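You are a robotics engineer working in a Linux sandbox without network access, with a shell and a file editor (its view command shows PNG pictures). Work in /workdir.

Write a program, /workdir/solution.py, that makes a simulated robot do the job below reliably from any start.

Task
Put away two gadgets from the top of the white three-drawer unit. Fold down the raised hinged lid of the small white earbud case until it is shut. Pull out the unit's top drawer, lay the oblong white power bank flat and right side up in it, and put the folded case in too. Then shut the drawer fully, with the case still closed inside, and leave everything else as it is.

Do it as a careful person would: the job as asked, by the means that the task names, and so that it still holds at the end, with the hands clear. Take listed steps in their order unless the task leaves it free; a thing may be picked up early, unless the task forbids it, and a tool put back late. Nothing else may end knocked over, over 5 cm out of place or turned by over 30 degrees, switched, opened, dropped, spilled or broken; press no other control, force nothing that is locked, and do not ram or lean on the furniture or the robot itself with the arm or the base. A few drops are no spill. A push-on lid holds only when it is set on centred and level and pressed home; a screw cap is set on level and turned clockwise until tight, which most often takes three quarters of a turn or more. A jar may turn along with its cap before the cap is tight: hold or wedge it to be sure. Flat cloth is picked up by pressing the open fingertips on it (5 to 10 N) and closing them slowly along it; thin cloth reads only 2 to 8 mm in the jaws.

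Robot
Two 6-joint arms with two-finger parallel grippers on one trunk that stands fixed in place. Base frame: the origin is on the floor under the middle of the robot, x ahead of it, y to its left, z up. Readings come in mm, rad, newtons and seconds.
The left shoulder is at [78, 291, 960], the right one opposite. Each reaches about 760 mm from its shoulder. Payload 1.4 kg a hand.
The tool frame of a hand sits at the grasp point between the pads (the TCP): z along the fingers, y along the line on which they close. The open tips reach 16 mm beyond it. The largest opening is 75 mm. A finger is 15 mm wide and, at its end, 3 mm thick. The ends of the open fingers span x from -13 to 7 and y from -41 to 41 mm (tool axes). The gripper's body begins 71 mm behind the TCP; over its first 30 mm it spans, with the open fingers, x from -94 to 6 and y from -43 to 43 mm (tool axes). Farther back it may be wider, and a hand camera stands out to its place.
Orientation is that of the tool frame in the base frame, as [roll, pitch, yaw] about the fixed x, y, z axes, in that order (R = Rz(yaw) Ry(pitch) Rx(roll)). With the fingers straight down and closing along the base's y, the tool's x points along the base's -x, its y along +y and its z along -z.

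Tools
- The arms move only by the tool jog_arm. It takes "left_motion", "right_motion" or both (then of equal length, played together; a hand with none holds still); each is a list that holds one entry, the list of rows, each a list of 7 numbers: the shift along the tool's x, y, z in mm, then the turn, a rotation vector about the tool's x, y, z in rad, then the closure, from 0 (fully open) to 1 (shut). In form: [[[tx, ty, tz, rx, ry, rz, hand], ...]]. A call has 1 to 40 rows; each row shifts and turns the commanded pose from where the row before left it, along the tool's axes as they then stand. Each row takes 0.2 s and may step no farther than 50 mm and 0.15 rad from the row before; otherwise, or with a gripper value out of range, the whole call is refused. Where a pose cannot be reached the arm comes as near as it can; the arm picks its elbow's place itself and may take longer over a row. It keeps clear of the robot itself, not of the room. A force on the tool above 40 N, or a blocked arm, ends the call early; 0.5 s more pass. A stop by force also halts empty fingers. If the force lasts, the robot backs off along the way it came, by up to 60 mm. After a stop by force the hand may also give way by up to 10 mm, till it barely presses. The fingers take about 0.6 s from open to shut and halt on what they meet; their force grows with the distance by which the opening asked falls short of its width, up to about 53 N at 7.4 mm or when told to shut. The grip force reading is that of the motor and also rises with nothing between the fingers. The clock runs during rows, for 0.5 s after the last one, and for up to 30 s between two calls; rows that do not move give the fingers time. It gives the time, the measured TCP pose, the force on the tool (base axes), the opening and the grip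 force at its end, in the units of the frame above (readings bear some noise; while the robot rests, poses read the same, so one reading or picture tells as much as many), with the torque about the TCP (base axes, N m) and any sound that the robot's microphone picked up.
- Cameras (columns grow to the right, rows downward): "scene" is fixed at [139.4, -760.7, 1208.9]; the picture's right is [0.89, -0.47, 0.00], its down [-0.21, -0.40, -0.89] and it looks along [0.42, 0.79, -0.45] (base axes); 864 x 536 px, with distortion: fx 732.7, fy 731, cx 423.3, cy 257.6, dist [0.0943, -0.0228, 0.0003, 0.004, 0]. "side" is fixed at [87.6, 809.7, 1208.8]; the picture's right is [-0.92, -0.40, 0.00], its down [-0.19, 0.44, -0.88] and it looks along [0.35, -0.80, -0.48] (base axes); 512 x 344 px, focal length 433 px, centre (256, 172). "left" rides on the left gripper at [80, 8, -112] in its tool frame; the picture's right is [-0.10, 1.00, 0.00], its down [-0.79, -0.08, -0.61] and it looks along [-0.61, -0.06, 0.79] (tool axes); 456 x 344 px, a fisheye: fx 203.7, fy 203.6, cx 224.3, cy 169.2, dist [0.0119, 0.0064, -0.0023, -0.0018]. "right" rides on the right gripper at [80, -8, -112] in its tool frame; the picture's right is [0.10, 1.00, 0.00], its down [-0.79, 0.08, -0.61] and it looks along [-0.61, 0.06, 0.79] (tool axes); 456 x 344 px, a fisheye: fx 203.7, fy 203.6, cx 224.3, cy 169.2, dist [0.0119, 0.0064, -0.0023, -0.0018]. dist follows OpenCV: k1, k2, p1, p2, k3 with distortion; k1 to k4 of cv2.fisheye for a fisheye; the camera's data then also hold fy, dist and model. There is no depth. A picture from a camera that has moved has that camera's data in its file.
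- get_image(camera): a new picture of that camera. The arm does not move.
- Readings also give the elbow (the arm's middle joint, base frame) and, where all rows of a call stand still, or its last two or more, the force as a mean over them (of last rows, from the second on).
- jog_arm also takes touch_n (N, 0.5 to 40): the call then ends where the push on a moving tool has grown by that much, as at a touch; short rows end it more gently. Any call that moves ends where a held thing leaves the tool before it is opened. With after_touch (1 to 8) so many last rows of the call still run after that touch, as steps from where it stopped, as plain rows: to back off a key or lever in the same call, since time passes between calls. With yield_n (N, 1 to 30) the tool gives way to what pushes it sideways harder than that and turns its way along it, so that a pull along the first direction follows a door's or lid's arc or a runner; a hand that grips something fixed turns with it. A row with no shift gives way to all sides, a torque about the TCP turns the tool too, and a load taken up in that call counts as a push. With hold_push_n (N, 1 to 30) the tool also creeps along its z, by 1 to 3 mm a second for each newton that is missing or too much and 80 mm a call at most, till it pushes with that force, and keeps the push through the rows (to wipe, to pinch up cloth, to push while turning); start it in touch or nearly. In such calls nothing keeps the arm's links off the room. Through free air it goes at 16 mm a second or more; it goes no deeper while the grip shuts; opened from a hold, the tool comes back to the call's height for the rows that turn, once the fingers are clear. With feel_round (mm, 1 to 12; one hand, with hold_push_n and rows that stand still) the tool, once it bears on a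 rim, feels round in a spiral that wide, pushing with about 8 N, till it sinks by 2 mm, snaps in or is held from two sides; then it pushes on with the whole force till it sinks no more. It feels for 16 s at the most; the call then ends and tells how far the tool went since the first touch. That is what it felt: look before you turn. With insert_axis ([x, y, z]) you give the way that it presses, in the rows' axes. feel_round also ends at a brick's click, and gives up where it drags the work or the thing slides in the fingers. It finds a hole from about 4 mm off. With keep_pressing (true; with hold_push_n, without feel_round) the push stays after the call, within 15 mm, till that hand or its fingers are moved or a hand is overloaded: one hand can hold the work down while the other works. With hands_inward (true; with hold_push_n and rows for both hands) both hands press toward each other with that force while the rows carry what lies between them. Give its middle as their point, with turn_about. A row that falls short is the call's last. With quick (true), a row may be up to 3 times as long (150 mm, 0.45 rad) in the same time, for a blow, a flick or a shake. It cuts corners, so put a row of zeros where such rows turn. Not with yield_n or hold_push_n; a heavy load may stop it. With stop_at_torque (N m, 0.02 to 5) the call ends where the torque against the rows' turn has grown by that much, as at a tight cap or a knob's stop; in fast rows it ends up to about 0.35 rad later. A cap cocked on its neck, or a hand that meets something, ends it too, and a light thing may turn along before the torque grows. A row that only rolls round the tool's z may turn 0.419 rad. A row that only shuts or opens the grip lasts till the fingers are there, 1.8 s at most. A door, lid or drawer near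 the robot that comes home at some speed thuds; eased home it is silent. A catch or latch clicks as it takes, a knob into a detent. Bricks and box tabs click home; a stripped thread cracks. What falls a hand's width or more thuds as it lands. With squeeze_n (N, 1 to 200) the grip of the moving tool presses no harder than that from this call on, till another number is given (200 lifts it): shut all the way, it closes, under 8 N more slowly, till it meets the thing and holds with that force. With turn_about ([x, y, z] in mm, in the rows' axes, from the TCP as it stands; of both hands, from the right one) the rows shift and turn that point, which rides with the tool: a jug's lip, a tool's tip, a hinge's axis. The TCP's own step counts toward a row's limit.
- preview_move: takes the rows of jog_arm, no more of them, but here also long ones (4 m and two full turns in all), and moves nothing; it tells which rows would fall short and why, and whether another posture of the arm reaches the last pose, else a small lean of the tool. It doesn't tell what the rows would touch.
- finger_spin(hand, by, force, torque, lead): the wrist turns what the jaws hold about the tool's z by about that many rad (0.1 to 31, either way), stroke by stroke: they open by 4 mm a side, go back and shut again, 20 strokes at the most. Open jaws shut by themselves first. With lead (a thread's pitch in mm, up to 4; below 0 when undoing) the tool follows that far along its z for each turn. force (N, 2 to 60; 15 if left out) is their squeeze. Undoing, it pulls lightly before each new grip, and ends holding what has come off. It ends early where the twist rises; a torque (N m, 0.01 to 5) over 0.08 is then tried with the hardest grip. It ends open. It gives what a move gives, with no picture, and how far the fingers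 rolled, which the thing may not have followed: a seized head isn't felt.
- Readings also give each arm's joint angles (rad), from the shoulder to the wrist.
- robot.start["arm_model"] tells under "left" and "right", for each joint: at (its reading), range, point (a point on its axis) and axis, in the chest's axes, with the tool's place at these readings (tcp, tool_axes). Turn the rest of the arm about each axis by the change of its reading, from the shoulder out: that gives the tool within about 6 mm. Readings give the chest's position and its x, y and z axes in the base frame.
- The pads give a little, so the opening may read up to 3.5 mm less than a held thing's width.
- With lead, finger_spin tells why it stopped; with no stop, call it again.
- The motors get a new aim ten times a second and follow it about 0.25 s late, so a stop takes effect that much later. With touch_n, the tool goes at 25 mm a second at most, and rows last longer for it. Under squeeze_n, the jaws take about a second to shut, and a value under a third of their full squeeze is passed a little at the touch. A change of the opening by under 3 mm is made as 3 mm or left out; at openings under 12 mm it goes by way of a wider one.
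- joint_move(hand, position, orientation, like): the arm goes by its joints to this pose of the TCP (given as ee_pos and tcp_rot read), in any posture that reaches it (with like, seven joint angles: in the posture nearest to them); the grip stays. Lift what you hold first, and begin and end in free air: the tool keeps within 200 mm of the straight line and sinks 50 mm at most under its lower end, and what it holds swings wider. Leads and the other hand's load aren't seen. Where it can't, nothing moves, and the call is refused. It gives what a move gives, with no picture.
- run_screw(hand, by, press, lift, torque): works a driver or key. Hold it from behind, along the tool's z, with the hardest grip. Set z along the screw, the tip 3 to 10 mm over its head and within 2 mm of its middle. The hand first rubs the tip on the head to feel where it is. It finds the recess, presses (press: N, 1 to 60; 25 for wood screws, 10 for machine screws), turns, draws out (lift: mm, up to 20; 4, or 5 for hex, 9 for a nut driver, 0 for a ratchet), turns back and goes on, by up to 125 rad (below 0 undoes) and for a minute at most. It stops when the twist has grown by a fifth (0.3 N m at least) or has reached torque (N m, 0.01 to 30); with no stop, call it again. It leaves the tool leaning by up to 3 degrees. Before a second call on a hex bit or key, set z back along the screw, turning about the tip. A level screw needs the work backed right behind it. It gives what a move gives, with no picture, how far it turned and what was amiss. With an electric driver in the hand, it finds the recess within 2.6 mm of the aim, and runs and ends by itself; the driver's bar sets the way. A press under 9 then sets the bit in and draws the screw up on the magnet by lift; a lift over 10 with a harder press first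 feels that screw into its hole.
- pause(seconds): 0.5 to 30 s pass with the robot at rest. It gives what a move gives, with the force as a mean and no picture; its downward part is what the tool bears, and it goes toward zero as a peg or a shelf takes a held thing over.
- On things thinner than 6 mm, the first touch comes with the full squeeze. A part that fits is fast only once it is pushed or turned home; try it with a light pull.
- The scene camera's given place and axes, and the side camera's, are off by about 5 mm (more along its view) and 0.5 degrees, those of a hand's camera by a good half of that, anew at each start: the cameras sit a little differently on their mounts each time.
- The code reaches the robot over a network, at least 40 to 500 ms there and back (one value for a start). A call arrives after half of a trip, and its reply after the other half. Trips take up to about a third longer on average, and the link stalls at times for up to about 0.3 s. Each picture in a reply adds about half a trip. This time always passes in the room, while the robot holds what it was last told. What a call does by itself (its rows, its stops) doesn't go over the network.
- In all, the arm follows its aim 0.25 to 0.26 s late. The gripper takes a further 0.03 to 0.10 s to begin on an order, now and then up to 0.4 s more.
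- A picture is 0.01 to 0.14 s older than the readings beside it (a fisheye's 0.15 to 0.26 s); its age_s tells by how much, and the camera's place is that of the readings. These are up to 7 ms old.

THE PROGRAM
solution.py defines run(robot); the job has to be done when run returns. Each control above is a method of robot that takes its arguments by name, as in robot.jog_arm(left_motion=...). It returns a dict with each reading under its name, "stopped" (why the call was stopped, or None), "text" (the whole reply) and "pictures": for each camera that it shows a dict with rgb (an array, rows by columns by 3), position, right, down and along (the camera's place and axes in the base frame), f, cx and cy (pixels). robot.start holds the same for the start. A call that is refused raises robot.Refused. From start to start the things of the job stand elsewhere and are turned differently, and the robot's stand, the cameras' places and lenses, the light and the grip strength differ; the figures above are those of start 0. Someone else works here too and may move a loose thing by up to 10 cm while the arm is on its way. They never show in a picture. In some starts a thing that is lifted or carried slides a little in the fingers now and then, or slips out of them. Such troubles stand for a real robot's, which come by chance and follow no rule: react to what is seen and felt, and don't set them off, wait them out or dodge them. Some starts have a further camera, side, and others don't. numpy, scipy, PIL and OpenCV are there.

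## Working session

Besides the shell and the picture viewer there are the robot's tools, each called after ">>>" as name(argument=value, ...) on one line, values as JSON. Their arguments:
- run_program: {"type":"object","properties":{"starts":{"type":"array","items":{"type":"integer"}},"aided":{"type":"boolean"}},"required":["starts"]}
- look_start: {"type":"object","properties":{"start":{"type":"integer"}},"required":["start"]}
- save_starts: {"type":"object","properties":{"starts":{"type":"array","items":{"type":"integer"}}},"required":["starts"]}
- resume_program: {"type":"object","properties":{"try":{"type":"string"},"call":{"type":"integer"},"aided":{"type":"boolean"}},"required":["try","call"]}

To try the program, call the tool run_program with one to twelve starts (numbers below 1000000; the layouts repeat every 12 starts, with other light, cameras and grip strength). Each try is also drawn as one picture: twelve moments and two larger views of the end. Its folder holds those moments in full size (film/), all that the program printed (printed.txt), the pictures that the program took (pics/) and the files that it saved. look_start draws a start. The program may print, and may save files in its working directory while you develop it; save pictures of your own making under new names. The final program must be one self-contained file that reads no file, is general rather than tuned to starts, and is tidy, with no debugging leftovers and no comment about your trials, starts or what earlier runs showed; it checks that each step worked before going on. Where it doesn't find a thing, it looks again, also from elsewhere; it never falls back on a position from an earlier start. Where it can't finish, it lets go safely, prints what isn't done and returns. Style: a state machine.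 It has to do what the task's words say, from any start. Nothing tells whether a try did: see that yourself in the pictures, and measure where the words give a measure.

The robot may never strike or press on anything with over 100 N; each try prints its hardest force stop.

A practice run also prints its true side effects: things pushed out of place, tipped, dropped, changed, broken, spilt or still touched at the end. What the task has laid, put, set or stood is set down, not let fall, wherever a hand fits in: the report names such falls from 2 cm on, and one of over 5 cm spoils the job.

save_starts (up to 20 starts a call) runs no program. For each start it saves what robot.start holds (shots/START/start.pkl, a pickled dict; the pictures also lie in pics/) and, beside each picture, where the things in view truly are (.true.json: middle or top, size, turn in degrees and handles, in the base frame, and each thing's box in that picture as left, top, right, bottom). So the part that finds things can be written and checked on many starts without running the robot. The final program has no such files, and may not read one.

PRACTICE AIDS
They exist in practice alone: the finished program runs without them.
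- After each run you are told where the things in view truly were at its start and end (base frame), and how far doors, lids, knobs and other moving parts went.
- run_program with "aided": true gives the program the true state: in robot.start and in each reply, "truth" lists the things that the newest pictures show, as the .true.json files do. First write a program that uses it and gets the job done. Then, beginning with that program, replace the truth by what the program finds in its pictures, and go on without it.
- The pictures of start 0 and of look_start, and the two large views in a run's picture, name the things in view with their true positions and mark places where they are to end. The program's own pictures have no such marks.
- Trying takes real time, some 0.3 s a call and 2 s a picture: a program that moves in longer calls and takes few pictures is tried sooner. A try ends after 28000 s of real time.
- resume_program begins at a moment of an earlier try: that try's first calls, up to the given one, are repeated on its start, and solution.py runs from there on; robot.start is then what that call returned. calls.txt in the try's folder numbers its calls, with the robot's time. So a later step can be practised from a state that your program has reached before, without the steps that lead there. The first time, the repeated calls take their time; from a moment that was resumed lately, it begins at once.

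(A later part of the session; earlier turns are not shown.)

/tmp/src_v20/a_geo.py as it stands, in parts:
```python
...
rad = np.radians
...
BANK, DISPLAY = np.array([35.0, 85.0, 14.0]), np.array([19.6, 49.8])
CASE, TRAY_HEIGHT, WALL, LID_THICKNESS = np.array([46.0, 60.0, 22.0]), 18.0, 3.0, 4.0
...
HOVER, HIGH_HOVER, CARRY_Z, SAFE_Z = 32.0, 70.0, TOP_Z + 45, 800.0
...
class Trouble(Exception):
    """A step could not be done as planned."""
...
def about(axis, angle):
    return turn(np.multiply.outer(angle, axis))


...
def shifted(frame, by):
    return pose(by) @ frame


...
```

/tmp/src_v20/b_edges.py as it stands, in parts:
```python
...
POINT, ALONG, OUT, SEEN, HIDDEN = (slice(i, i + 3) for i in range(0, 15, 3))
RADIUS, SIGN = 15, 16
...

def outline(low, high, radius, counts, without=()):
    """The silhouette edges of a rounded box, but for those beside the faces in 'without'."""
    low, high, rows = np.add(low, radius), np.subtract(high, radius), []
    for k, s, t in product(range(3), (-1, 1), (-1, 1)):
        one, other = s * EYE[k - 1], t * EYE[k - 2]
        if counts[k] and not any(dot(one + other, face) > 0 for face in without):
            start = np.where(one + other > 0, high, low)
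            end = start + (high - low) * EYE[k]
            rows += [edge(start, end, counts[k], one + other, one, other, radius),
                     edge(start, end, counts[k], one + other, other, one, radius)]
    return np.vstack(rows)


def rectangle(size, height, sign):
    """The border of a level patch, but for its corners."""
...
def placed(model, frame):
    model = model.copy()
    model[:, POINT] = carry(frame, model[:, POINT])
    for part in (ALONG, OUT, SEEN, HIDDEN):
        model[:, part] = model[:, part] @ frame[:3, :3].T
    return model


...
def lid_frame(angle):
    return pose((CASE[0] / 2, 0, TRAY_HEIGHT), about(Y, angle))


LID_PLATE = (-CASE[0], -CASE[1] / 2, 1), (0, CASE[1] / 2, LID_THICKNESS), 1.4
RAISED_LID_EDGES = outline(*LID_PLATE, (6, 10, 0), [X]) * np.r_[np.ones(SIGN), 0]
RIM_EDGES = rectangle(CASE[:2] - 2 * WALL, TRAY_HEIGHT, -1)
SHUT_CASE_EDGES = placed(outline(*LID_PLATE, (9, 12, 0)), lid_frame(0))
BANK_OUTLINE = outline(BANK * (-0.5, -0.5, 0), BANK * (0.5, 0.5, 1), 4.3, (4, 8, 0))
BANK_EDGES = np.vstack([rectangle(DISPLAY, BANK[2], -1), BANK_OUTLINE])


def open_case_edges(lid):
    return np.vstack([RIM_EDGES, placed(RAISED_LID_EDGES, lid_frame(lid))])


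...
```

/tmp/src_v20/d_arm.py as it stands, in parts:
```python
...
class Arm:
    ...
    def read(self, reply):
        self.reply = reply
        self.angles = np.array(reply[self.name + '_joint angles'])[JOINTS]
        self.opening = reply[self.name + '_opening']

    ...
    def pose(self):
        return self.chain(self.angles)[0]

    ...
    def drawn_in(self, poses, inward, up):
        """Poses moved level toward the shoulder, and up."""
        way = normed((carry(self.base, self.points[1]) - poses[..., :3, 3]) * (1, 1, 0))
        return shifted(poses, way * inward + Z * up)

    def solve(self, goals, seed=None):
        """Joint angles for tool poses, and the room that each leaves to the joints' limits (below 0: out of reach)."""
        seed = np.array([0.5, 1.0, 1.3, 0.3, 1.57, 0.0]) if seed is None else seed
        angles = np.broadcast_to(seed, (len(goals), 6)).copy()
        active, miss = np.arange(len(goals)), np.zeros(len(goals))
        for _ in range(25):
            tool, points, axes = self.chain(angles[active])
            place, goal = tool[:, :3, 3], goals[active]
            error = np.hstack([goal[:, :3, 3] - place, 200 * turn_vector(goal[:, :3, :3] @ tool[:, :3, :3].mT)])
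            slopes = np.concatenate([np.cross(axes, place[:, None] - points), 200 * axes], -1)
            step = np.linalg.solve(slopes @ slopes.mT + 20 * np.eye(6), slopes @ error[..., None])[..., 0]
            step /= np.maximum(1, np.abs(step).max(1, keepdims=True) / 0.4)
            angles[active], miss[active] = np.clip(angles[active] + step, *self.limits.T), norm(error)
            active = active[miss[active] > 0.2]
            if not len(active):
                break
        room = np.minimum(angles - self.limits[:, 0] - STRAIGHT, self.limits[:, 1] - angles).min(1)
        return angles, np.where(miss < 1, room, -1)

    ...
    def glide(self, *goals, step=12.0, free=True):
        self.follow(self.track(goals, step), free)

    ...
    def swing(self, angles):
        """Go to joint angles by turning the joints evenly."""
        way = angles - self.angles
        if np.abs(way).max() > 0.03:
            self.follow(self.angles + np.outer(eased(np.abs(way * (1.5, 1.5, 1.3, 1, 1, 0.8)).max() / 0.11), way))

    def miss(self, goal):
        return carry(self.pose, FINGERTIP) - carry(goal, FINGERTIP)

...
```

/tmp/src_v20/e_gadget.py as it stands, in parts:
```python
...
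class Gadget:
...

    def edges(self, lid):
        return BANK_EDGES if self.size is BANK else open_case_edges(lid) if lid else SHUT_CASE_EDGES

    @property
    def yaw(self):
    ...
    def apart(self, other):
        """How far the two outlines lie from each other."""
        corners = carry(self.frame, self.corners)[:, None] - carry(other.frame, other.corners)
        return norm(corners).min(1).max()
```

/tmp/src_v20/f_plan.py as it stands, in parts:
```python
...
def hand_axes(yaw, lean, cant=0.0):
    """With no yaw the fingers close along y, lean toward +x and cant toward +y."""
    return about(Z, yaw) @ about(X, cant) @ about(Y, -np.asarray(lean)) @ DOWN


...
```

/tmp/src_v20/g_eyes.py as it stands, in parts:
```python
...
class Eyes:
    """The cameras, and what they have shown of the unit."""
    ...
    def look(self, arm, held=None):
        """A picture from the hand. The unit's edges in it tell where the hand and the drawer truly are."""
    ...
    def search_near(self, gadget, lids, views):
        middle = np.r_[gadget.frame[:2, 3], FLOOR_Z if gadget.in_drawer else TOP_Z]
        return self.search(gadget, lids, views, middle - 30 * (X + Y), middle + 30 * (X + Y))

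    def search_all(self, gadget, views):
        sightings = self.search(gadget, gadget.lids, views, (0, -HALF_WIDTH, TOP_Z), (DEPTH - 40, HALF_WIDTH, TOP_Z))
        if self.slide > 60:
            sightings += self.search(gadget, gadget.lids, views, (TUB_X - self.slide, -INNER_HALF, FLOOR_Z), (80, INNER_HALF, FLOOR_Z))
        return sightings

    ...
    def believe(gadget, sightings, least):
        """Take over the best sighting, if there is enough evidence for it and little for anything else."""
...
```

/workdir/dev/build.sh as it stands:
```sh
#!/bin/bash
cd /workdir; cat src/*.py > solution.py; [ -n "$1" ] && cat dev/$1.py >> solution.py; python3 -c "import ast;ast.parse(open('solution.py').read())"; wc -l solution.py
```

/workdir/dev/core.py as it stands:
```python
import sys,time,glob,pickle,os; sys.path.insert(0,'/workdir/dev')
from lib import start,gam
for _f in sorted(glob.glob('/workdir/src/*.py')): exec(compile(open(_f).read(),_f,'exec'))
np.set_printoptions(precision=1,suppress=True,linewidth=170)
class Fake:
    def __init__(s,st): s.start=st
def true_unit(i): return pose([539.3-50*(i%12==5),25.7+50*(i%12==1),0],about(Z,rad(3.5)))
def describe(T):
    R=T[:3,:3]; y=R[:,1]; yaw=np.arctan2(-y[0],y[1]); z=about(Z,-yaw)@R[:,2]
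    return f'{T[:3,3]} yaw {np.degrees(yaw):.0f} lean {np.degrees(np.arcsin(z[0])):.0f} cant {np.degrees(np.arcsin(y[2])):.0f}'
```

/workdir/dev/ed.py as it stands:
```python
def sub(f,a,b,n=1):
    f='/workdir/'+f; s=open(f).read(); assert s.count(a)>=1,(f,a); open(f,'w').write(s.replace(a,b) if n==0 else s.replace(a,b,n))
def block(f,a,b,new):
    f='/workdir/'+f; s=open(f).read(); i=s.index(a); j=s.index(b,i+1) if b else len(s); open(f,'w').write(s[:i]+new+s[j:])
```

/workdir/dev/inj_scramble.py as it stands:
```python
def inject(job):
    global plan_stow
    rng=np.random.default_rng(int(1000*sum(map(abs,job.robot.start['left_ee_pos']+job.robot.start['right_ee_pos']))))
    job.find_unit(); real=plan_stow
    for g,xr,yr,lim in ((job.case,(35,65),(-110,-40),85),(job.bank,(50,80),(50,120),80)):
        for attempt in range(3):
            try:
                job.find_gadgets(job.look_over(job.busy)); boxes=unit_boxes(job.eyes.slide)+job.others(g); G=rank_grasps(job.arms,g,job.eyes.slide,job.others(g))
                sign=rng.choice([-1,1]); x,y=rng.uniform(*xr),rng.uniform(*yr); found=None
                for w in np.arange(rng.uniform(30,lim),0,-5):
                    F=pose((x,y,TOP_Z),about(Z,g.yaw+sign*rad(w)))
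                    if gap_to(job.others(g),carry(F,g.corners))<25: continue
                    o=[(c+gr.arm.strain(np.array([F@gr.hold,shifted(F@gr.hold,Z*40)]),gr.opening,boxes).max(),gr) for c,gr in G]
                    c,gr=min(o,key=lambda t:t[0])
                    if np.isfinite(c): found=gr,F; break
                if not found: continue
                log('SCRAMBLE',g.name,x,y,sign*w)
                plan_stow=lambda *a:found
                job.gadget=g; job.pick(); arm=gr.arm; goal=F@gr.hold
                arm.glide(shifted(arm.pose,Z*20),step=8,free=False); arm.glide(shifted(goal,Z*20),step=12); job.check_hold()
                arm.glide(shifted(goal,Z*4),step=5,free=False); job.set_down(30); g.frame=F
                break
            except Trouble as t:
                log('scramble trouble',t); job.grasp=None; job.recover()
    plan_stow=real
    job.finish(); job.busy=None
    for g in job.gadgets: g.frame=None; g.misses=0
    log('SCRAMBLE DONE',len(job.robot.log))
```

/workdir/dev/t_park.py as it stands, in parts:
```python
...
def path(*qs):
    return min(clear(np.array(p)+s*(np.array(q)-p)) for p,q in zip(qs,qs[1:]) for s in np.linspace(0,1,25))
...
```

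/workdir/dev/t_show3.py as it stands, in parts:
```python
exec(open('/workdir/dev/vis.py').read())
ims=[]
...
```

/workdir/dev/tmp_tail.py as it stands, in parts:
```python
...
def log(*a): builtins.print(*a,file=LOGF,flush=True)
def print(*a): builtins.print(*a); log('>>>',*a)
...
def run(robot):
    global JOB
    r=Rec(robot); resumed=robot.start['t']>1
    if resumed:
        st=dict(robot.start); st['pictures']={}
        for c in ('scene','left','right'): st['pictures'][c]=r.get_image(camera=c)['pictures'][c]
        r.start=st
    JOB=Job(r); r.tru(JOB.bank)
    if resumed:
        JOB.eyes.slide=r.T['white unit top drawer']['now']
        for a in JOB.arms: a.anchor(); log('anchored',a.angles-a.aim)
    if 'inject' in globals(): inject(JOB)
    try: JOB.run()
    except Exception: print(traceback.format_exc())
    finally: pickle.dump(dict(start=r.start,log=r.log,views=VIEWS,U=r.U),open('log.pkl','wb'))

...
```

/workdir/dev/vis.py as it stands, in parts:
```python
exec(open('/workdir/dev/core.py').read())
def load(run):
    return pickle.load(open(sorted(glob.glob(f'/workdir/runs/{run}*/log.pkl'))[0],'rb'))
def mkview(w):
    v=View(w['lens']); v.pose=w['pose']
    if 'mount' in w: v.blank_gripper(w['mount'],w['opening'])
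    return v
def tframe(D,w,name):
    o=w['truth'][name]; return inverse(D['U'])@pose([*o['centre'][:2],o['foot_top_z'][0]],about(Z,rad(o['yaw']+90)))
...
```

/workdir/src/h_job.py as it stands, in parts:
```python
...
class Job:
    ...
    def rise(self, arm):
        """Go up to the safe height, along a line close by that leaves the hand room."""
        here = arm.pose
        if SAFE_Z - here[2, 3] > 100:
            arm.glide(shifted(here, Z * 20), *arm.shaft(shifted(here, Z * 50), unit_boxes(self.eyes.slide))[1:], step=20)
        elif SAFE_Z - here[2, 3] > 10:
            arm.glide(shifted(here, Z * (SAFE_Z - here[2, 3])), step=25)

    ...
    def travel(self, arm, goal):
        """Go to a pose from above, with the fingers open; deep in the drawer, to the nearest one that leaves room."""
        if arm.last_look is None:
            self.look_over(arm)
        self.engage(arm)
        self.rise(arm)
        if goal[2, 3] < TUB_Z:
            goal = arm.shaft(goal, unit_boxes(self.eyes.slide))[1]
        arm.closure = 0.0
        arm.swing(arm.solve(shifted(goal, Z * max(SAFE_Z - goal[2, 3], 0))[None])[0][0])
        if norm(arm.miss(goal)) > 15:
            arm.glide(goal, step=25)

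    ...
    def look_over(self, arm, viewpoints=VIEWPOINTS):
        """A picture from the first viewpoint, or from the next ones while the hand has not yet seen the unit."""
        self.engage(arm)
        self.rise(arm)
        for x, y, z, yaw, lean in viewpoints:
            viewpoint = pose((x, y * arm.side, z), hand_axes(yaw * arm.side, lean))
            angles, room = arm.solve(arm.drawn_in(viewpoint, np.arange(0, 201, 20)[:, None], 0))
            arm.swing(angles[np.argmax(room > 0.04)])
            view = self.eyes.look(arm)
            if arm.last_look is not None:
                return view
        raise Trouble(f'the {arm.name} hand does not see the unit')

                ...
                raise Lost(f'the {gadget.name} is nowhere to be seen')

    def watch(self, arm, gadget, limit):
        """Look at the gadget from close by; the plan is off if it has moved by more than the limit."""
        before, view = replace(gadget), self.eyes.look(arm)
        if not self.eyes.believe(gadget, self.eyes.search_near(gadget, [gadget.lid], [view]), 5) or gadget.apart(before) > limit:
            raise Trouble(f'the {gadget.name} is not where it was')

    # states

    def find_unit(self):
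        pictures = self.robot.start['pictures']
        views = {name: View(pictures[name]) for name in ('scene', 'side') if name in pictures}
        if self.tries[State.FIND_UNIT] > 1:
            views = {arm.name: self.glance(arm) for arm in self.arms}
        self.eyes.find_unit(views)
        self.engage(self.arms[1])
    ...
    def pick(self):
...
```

View /workdir/view/a.png

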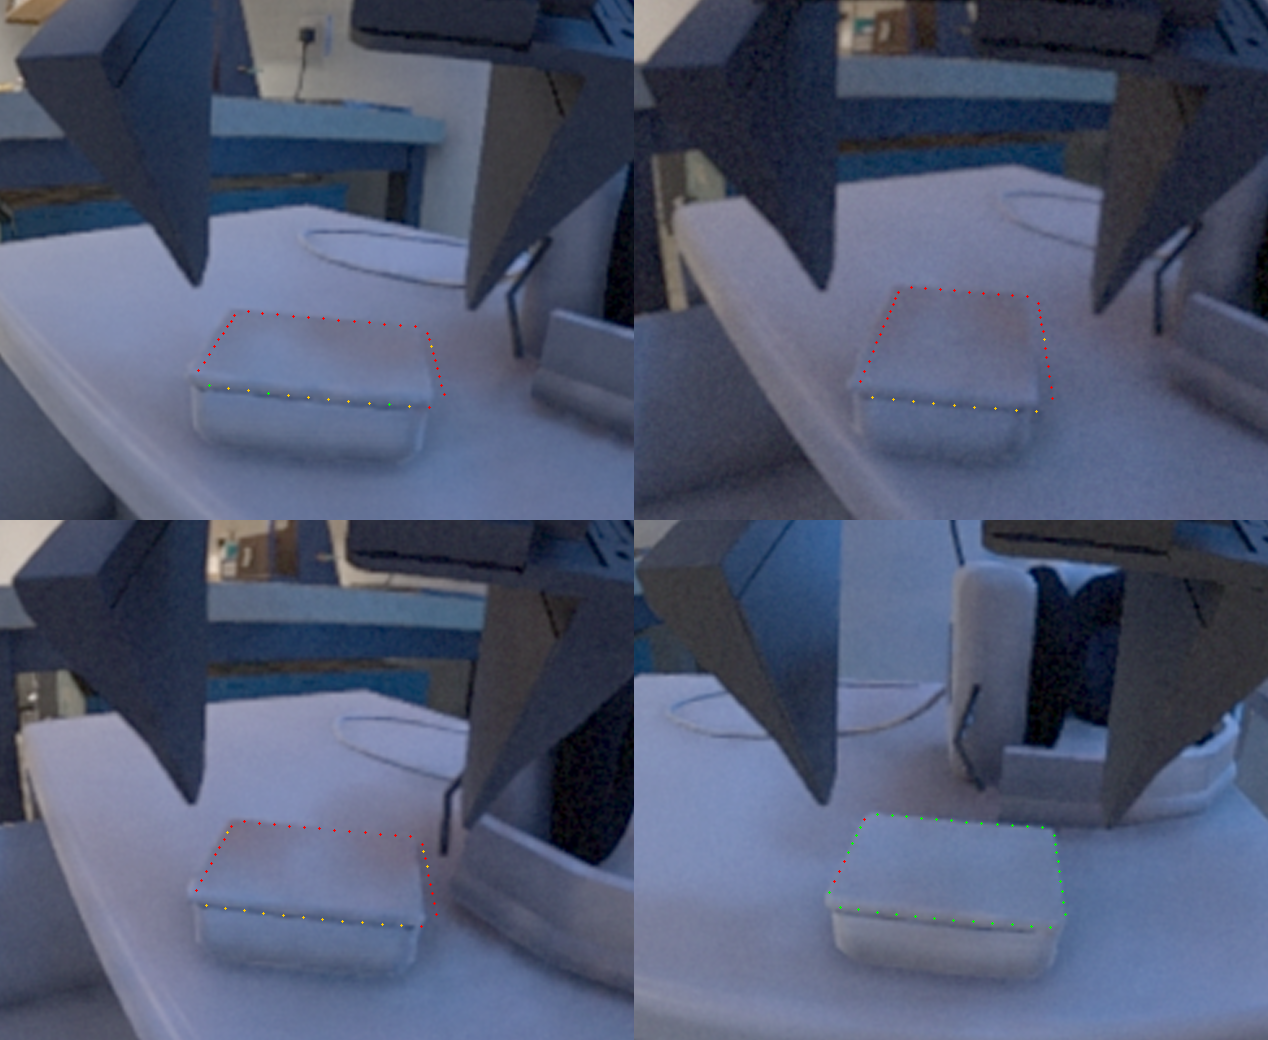

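```bash
cd /workdir; cat > dev/t_watch.py <<'E'
import sys; sys.path.insert(0,'/workdir/dev')
exec(open('/workdir/dev/vis.py').read())
import re
from multiprocessing import Pool
def collect():
    out=[]
    for d in sorted(glob.glob('/workdir/runs/01[6-9]*')+glob.glob('/workdir/runs/02*')):
        if not os.path.exists(d+'/log.txt') or not os.path.exists(d+'/log.pkl'): continue
        D=pickle.load(open(d+'/log.pkl','rb')); V={w['call']:w for w in D['views'] if 'mount' in w}; state=None; call=None; k=0; n=Counter()
        if D['U'] is None: continue
        for l in open(d+'/log.txt'):
            if re.match('[A-Z_]+ #',l): state=l.split()[0]; k=0
            if 'SCRAMBLE' in l or 'pressed' in l or 'gripped' in l: state=None
            m=re.match(r' look#(\d+)',l)
            if m: call=int(m[1])
            m=re.match(r'\s+(seen|UNSEEN) (bank|case)',l)
            if m and state in('PICK','FOLD_LID','DRAW_NEAR') and call in V:
                w=V[call]; name='white power bank' if m[2]=='bank' else 'earbud case'; k+=1
                if name not in w['truth']: continue
                lid=w['truth'].get('earbud case lid',{}).get('now',0) if m[2]=='case' else 0
                kind=m[2]+('-open' if lid>10 else '')+str(k); n[kind]+=1
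                if n[kind]<=3: out.append((kind,d[-11:]+':'+str(call),w,tframe(D,w,name),rad(lid) if lid>10 else 0))
    return out
if __name__=='__main__':
    S=collect(); pickle.dump(S,open('/tmp/watch.pkl','wb')); print(Counter(s[0] for s in S))
E
python3 dev/t_watch.py
cat > dev/t_watch2.py <<'E'
import sys; sys.path.insert(0,'/workdir/dev')
exec(open('/workdir/dev/vis.py').read())
from multiprocessing import Pool
S=[s for s in pickle.load(open('/tmp/watch.pkl','rb')) if s[0] in sys.argv[1].split(',')]
free=lambda M:M*np.r_[np.ones(SIGN),0]
LID=SHUT_CASE_EDGES
def tray(r,counts,inset=0): return outline((-23+inset,-30+inset,0),(23-inset,30-inset,18),r,counts,[Z])
far=LID.copy(); far[(far[:,HIDDEN]@Z<0.5)&(far[:,SEEN]@Z>0.5)&(far[:,OUT]@Z>0),SIGN]=0
MODELS=dict(now=LID,free=free(LID),far=far,far_t3=np.vstack([far,tray(3,(5,7,2))]),far_t3f=np.vstack([far,free(tray(3,(5,7,2)))]),now_t3=np.vstack([LID,tray(3,(5,7,2))]))
def one(k):
    global SHUT_CASE_EDGES
    kind,tag,w,F,lid=S[k]; v=mkview(w); E=Eyes(None,[]); E.slide=w['slide']; rng=np.random.default_rng(k); row=[]
    g=Gadget('c',CASE,(0,),shifted(F,np.r_[rng.normal(0,2,2),0]),0)
    for n,M in MODELS.items():
        SHUT_CASE_EDGES=M
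        s=E.search_near(g,[0],[v]); ev,b=max(s,key=lambda t:t[0]); riv=max((m for m,o in s if o.apart(b)>20),default=0)
        away=max(t[0] for a in (0,1,2,3) for t in E.search_near(replace(g,frame=shifted(F,about(Z,a*1.57+.8)@X*85)),[0],[v])) if k%4==0 else np.nan
        row.append((ev,riv,b.apart(replace(g,frame=F)),away))
    return row
with Pool(2) as p: R=np.array(p.map(one,range(len(S)),1))
print(' '*24,*[f'{n:12s}' for n in MODELS])
for s,r in zip(S,R):
    if r[0,0]<12 or r[:,2].max()>6: print(f'{s[0]} {s[1]:18s}',*[f'{a:3.0f}/{b:<2.0f} {c:4.1f} ' for a,b,c,d in r])
for i,n in enumerate(MODELS):
    r=R[:,i]; ok=r[:,0]>np.maximum(5,1.4*r[:,1]); print(n,'ok',ok.sum(),'of',len(ok),'ev',np.percentile(r[:,0],[0,10,50]),'err',np.percentile(r[ok,2],[50,90,100]),'away',np.nanpercentile(r[:,3],[50,90,100]))
E
time python3 dev/t_watch2.py case1,case2
```

```text
Counter({'bank1': 47, 'bank2': 43, 'case1': 40, 'case2': 40, 'case-open1': 36, 'case-open2': 36})
                         now          free         far          far_t3       far_t3f      now_t3      
case1 016_start20:99      10/0  10.1   10/3  10.1   10/0  10.1   10/0  11.4    0/0  10.1   10/0  11.4 
case2 016_start20:103     14/0  13.0   14/0  13.0   14/0  13.0   10/0  13.5   13/0  12.2   10/0  13.5 
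case2 021_start42:97       6/0   0.6    9/0   2.6   10/0   0.6   14/0   1.1   12/0   0.6   10/0   1.1 
case2 021_start42:116      9/0   1.3    6/0   5.4    7/0   1.2    7/0   2.7    7/0   2.7    6/0   2.7 
case2 022_start13:171      5/0   2.0    7/0   2.6   14/0   2.7   14/0   2.9   15/0   2.9    5/0   2.3 
case1 /022_start2:210     12/6   1.9   15/6   2.0   15/6   2.0   13/2   2.0   15/4   1.9   10/2   1.9 
case2 /022_start2:214      0/0   3.1   17/0   4.0   17/0   4.0   14/0   4.2   14/0   4.2    0/0   4.3 
case2 /022_start2:230      0/0   8.5   17/0   3.2   17/0   3.2   16/0   4.8   15/0   4.6    0/0   5.3 
case2 /022_start2:251      0/0   3.4   15/0   2.6   15/0   2.6   13/0   3.4   13/0   3.3    0/0   5.3 
case2 /022_start3:166      0/0  43.5   13/0   5.6   13/0   5.6   14/0   7.6   13/0   8.1    0/0  45.8 
case2 /022_start3:182      0/0  31.1   13/0   5.5   13/0   5.5   16/0   5.4   17/0   5.6    0/0  30.6 
case1 /022_start3:194      9/0   2.1   14/2   1.9   14/0   1.9   13/0   1.9   14/0   2.2   11/0   2.3 
case2 /022_start3:198      0/0  33.8   10/0   5.3   10/0   5.3   12/0   5.7   12/0   5.6    0/0  41.5 
case2 /022_start4:160      0/0   3.9   15/1   4.8   15/1   4.8   13/0   5.0   13/0   5.0    0/0   5.3 
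case2 /022_start4:176      1/0   4.3   13/0   5.1   13/0   5.1   16/0   5.4   16/0   5.4    2/0   5.6 
case2 /022_start4:192      2/0   4.5   19/2   4.8   18/2   4.8   20/0   5.0   20/0   4.8    2/0   4.8 
now ok 71 of 80 ev [ 0.   1.6 18.6] err [ 1.7  2.7 13. ] away [0.8 5.2 7.1]
free ok 79 of 80 ev [ 4.6 11.1 18.6] err [ 1.9  5.1 13. ] away [ 6.2  9.2 10.7]
far ok 80 of 80 ev [ 7.4 14.  18.7] err [ 1.8  4.1 13. ] away [4.8 8.  9.6]
far_t3 ok 80 of 80 ev [ 6.8 13.6 19.1] err [ 1.8  4.8 13.5] away [3.1 4.4 6.4]
far_t3f ok 79 of 80 ev [ 0.  13.4 19.6] err [ 1.8  4.3 12.2] away [3.2 4.7 5.3]
now_t3 ok 71 of 80 ev [ 0.   2.4 18.9] err [ 1.6  2.7 13.5] away [0.  1.9 3.5]
real	1m33.294s
user	2m59.622s
sys	0m4.488s
```

```bash
cd /workdir; awk '/^FOLD_LID #90/{f=1} f{print} /^FOLD_LID #116/{exit}' runs/022_start2/log.txt | cut -c1-170; python3 - <<'E'
import pickle
D=pickle.load(open('/workdir/runs/022_start2/log.pkl','rb'))
for i,(n,k,r) in enumerate(D['log'],1):
    if 90<=i<=112:
        t=[o for o in r.get('truth',[]) if o['name']=='earbud case']
        print(i,n,r.get('t'),r.get('right_ee_pos'),r.get('right_opening'),t and (t[0]['centre'],t[0]['yaw']))
E
```

```text
FOLD_LID #90 t=160.4
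  plan right [ 66.1 -61.5 768.1] yaw 42 lean 45 cant 0
 look#93 right share 0.71 n 129 d [-1.1  0.9 -0.7] [-0.1  0.1 -0.1] slide 12.1 true 12.0
   seen case 17/0 [ 36.1 -87.9 699.7] 42 101 true [ 37.6 -87.4 700. ] 44 0 100.0
 look#97 right share 0.73 n 111 d [ 0.9 -0.2  0.7] [ 0.3 -0.2 -0. ] slide 12.1 true 12.0
   seen case 19/0 [ 35.8 -85.4 699.5] 42 101 true [ 37.6 -87.4 700. ] 44 0 100.0
  entered #98 t=184.2 miss [-1.  -1.4  0. ] F [-3.3, -3.1, 1.3] op 18.1 q3 0.99
  pressed False #103 t=194.2 [ 31.4 -90.5 712.4] F [-0.7, 0.6, 2.1] op 18.1 q3 1.45
SURVEY #105 t=197.4
 look#109 right share 0.87 n 218 d [1.5 0.1 0.2] [-0.3 -0.1  0.3] slide 12.1 true 12.0
   UNSEEN bank 8/0 [ 58.5 104.7 699.3] 72 0 true [ 58.4 104.7 700. ] 76 0 
   UNSEEN bank 6/3 [ 56.9 105.3 699.7] 74 0 true [ 58.4 104.7 700. ] 76 0 
 look#114 right share 0.93 n 126 d [-1.7 -0.3 -0.2] [ 0.2  0.1 -0.2] slide 11.9 true 12.0
   seen bank 23/0 [ 58.  104.7 699.3] 75 0 true [ 58.4 104.7 700. ] 76 0 
   UNSEEN case 3/0 [ 66.5 -68.2 699.8] 16 59 true [ 51.6 -39.1 700. ] 36 0 100.0
   seen case 30/5 [ 52.7 -38.7 698.3] 36 100 true [ 51.6 -39.1 700. ] 36 0 100.0
FOLD_LID #116 t=207.3
90 get_image None None None ([582.0, -59.0, 709.0], -43.0)
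91 jog_arm 173.4 [570.7, -48.1, 809.6] 74.4 ([582.0, -59.0, 709.0], -43.0)
92 pause 174.5 [570.7, -48.1, 809.7] 74.4 ([582.0, -59.0, 709.0], -43.0)
93 get_image None None None ([582.0, -59.0, 709.0], -43.0)
94 jog_arm 177.9 [571.2, -48.2, 809.2] 18.1 ([582.0, -59.0, 709.0], -43.0)
95 jog_arm 179.7 [597.1, -35.6, 798.4] 18.1 ([582.0, -59.0, 709.0], -43.0)
96 pause 180.8 [597.1, -35.6, 798.4] 18.1 ([582.0, -59.0, 709.0], -43.0)
97 get_image None None None ([582.0, -59.0, 709.0], -43.0)
98 jog_arm 184.2 [614.5, -25.8, 767.8] 18.1 ([593.0, -10.0, 709.0], -50.0)
99 jog_arm 188.6 [573.8, -68.6, 730.9] 18.1 ([593.0, -10.0, 709.0], -50.0)
100 jog_arm 190.0 [573.6, -68.8, 728.4] 18.1 ([593.0, -10.0, 709.0], -50.0)
101 jog_arm 191.4 [573.4, -68.8, 725.1] 18.1 ([593.0, -10.0, 709.0], -50.0)
102 jog_arm 192.8 [573.1, -68.7, 721.0] 18.1 ([593.0, -10.0, 709.0], -50.0)
103 jog_arm 194.2 [572.9, -69.1, 717.7] 18.1 ([593.0, -10.0, 709.0], -50.0)
104 jog_arm 196.0 [571.2, -71.1, 748.4] 18.1 ([593.0, -10.0, 709.0], -50.0)
105 jog_arm 197.4 [567.9, -72.2, 746.5] 75.1 ([593.0, -10.0, 709.0], -50.0)
106 jog_arm 199.0 [565.8, -73.6, 786.4] 75.1 ([593.0, -10.0, 709.0], -50.0)
107 jog_arm 201.6 [414.6, -36.8, 856.5] 75.1 ([593.0, -10.0, 709.0], -50.0)
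108 pause 202.7 [414.7, -36.7, 856.7] 75.1 ([593.0, -10.0, 709.0], -50.0)
109 get_image None None None ([593.0, -10.0, 709.0], -50.0)
110 get_image None None None ([593.0, -10.0, 709.0], -50.0)
111 get_image None None None ([593.0, -10.0, 709.0], -50.0)
112 jog_arm 206.2 [503.6, -0.0, 861.5] 75.1 ([593.0, -10.0, 709.0], -50.0)
```

```bash
cd /workdir; cat > dev/t_survey.py <<'E'
import sys; sys.path.insert(0,'/workdir/dev')
exec(open('/workdir/dev/vis.py').read())
from multiprocessing import Pool
free=lambda M:M*np.r_[np.ones(SIGN),0]
LID=outline(*LID_PLATE,(9,12,0)); LID=placed(LID,lid_frame(0))
def tray(r,counts,inset=0): return outline((-23+inset,-30+inset,0),(23-inset,30-inset,18),r,counts,[Z])
far=LID.copy(); far[(far[:,SEEN]@Z>0.5),SIGN]=0
MODELS=dict(now=LID,far=far,far_t3=np.vstack([far,tray(3,(5,7,2))]))
S=[]
for d in sorted(glob.glob('/workdir/runs/017*')+glob.glob('/workdir/runs/02[12]*'))[::int(sys.argv[1])]:
    D=pickle.load(open(d+'/log.pkl','rb')) if os.path.exists(d+'/log.pkl') else None
    if not D: continue
    V=D['views']; seen=set()
    for i,w in enumerate(V[:-1]):
        if 'mount' in w and 'mount' not in V[i+1] and 'earbud case' in w['truth']:
            ws=[w]+[x for x in V[i+1:i+3] if 'mount' not in x]; t=ws[-1]
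            F=tframe(D,t,'earbud case'); lid=t['truth'].get('earbud case lid',{}).get('now',0)
            key=(w['cam'],lid>10,F[2,3]<600)
            if key not in seen: seen.add(key); S.append((d[-11:]+':'+str(w['call']),ws,F,lid))
def one(k):
    global SHUT_CASE_EDGES
    tag,ws,F,lid=S[k]; vs=[mkview(w) for w in ws]; E=Eyes(None,[]); E.slide=ws[0]['slide']; row=[]
    g=Gadget('c',CASE,(0,),F,0); op=E.search_all(replace(g,lids=(rad(60),rad(100))),vs)
    for n,M in MODELS.items():
        SHUT_CASE_EDGES=M
        s=E.search_all(g,vs)+op; good=[(m,o) for m,o in s if o.apart(g)<12 and bool(o.lid)==(lid>10)]
        ev,b=max(good,key=lambda t:t[0],default=(0,g)); riv=max((m for m,o in s if o.apart(g)>20 or bool(o.lid)!=(lid>10)),default=0)
        row.append((ev,riv,b.apart(g)))
    return row
with Pool(2) as p: R=np.array(p.map(one,range(len(S)),1))
print(' '*24,*[f'{n:12s}' for n in MODELS])
for s,r in zip(S,R):
    if (r[:,0]<np.maximum(20,1.6*r[:,1])).any(): print(f'{s[0]:18s} {len(s[1])} {s[3]:3.0f} {s[2][2,3]:.0f}',*[f'{a:3.0f}/{b:<2.0f} {c:4.1f} ' for a,b,c in r])
for i,n in enumerate(MODELS):
    r=R[:,i]; ok=r[:,0]>np.maximum(18,1.4*r[:,1]); bad=r[:,1]>np.maximum(18,1.4*r[:,0]); print(n,'ok',ok.sum(),'bad',bad.sum(),'of',len(ok),'ev',np.percentile(r[:,0],[0,10,50]),'riv',np.percentile(r[:,1],[50,90,100]),'err',np.percentile(r[ok,2],[50,90,100]))
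E
time python3 dev/t_survey.py 1
```

```text
Still running in the background as job /tmp/bash_jobs.1000/883f83de9e74 (pid 7587).
```

```bash
cat /tmp/bash_jobs.1000/883f83de9e74/std*
```

```text
real	17m39.736s
user	34m18.959s
sys	0m1.953s
                         now          far          far_t3      
017_start23:4      3 100 700   0/12  0.0    0/7   0.0    0/7   0.0 
017_start23:36     3  -0 700   0/9   0.0    0/8   0.0    0/6   0.0 
017_start24:4      3 100 700   0/12  0.0    0/12  0.0    0/7   0.0 
017_start24:26     3  -0 700  15/15  1.8    0/12  0.0    0/7   0.0 
017_start24:157    3   0 464  19/12  1.5   17/12  2.2   17/12  2.4 
017_start30:22     3  -0 700  24/7   3.2   24/4   2.4   17/11  2.2 
017_start32:21     3  -0 700  30/13  1.7   32/11  1.4   13/8   1.4 
017_start34:4      3 100 700   0/6   0.0    0/2   0.0    0/9   0.0 
017_start34:26     3  -0 700  11/13  2.1    0/13  0.0    0/13  0.0 
021_start35:22     3  -0 700  29/7   1.7   29/7   1.3   18/7   2.1 
021_start35:120    3   0 464  20/12  1.2   21/12  1.0   12/17  1.3 
021_start36:5      3 100 700  15/12  2.2   15/12  2.2   15/12  2.2 
021_start36:27     3  -0 700  13/13  1.4    0/13  0.0    0/13  0.0 
021_start45:22     3  -0 700  21/7   1.7   21/10  1.6   12/14  1.6 
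022_start13:38     3 100 700  18/10  2.1   18/10  2.1   18/10  2.1 
/022_start2:5      3 100 700   0/7   0.0    0/7   0.0    0/7   0.0 
/022_start2:135    3  -0 700  18/7   1.3   18/4   0.7   16/6   0.7 
now ok 104 bad 0 of 114 ev [ 0.  19.4 42.5] riv [ 8.7 13.9 18.9] err [1.4 2.8 6.2]
far ok 102 bad 0 of 114 ev [ 0.  18.5 42.5] riv [10.9 14.9 21. ] err [1.4 2.8 4.8]
far_t3 ok 98 bad 0 of 114 ev [ 0.  15.1 37.1] riv [ 9.9 14.4 18.9] err [1.4 2.5 4.3]
```

```bash
cd /workdir; python3 - <<'E'
import sys; sys.path.insert(0,'dev')
from ed import *
sub('src/b_edges.py',"""def outline(low, high, radius, counts, without=()):""","""def unsigned(model, rows=slice(None)):
    model = model.copy()
    model[rows, SIGN] = 0
    return model


def outline(low, high, radius, counts, without=()):""")
sub('src/b_edges.py',"RAISED_LID_EDGES = outline(*LID_PLATE, (6, 10, 0), [X]) * np.r_[np.ones(SIGN), 0]","RAISED_LID_EDGES = unsigned(outline(*LID_PLATE, (6, 10, 0), [X]))")
sub('src/b_edges.py',"""BANK_OUTLINE = outline(BANK * (-0.5, -0.5, 0), BANK * (0.5, 0.5, 1), 4.3, (4, 8, 0))
BANK_EDGES = np.vstack([rectangle(DISPLAY, BANK[2], -1), BANK_OUTLINE])
""","""SHADED_CASE_EDGES = np.vstack([         # under the hand the lid may be darker than what lies behind it
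    unsigned(SHUT_CASE_EDGES, SHUT_CASE_EDGES[:, SEEN] @ Z > 0.5),
    outline(CASE * (-0.5, -0.5, 0), (*CASE[:2] / 2, TRAY_HEIGHT), 3, (5, 7, 2), [Z])])
BANK_EDGES = np.vstack([
    rectangle(DISPLAY, BANK[2], -1),
    outline(BANK * (-0.5, -0.5, 0), BANK * (0.5, 0.5, 1), 4.3, (4, 8, 0))])
""")
sub('src/e_gadget.py',"""
    def edges(self, lid):
        return BANK_EDGES if self.size is BANK else open_case_edges(lid) if lid else SHUT_CASE_EDGES
""","""    shaded: bool = False
    overlooked: 'Gadget' = None     # as it was thought to lie when a close look last failed to show it

    def edges(self, lid):
        if self.size is BANK:
            return BANK_EDGES
        return open_case_edges(lid) if lid else SHADED_CASE_EDGES if self.shaded else SHUT_CASE_EDGES
""")
block('src/h_job.py',"    def watch(self","    # states","""    def watch(self, arm, gadget, limit):
        \"\"\"Look at the gadget from close by; the plan is off if it has moved by more than the limit.

        If it does not show, the plan is off too, unless that has happened before and a survey has then found it here.
        \"\"\"
        before, view = replace(gadget, shaded=True), self.eyes.look(arm)
        if not self.eyes.believe(gadget, self.eyes.search_near(before, [gadget.lid], [view]), 5):
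            before, gadget.overlooked = gadget.overlooked, before
        if before is None or gadget.apart(before) > limit:
            raise Trouble(f'the {gadget.name} is not where it was')

""")
sub('src/d_arm.py',"""    def solve(self, goals, seed=None):""","""    def within_reach(self, goal):
        \"\"\"The pose, drawn in as far as the joints need it.\"\"\"
        poses = self.drawn_in(goal, np.arange(0, 201, 10)[:, None], 0)
        return poses[np.argmax(self.solve(poses)[1] > 0.02)]

    def solve(self, goals, seed=None):""")
sub('src/d_arm.py',"""    def miss(self, goal):""","""    def swing_to(self, goal):
        self.swing(self.solve(self.within_reach(goal)[None])[0][0])

    def miss(self, goal):""")
sub('src/h_job.py',"""            viewpoint = pose((x, y * arm.side, z), hand_axes(yaw * arm.side, lean))
            angles, room = arm.solve(arm.drawn_in(viewpoint, np.arange(0, 201, 20)[:, None], 0))
            arm.swing(angles[np.argmax(room > 0.04)])
""","""            arm.swing_to(pose((x, y * arm.side, z), hand_axes(yaw * arm.side, lean)))
""")
sub('src/h_job.py',"arm.swing(arm.solve(shifted(goal, Z * max(SAFE_Z - goal[2, 3], 0))[None])[0][0])","arm.swing_to(shifted(goal, Z * max(SAFE_Z - goal[2, 3], 0)))")
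sub('src/h_job.py',"arm.glide(shifted(here, Z * (SAFE_Z - here[2, 3])), step=25)","arm.glide(arm.within_reach(shifted(here, Z * (SAFE_Z - here[2, 3]))), step=25)")
E
grep -n "BANK_OUTLINE" src/*.py; python3 dev/t_log.py 022_start0 13 23 | cut -c1-230
```

```text
Traceback (most recent call last):
  File "/workdir/dev/t_log.py", line 2, in <module>
    D=pickle.load(open(glob.glob(f'/workdir/runs/{sys.argv[1]}*/log.pkl')[0],'rb')); a,b=int(sys.argv[2]),int(sys.argv[3])
                       ~~~~~~~~~~~~~~~~~~~~~~~~~~~~~~~~~~~~~~~~~~~~~~~~~~^^^
IndexError: list index out of range
```

```bash
cd /workdir; python3 - <<'E'
import sys; sys.path.insert(0,'dev')
from ed import *
sub('dev/tail.py',"""    if 'inject' in globals(): inject(JOB)
    try: JOB.run()
""","""    try:
        if 'inject' in globals(): inject(JOB)
        JOB.run()
""")
sub('dev/inj_scramble.py',"global plan_stow","global plan_stow,HOVER,HIGH_HOVER")
sub('dev/inj_scramble.py',"job.gadget=g; job.pick();","HOVER,HIGH_HOVER=(55.,80.) if g.lid else (32.,70.); job.gadget=g; job.pick();")
sub('dev/inj_scramble.py',"    plan_stow=real\n","    plan_stow=real; HOVER,HIGH_HOVER=32.,70.\n")
sub('dev/inj_scramble.py',"g.frame=None; g.misses=0","g.frame=None; g.misses=0; g.overlooked=None")
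E
cat dev/tail.py dev/inj_scramble.py > dev/tmp_tail.py; dev/build.sh tmp_tail
```

```text
1577 solution.py
```

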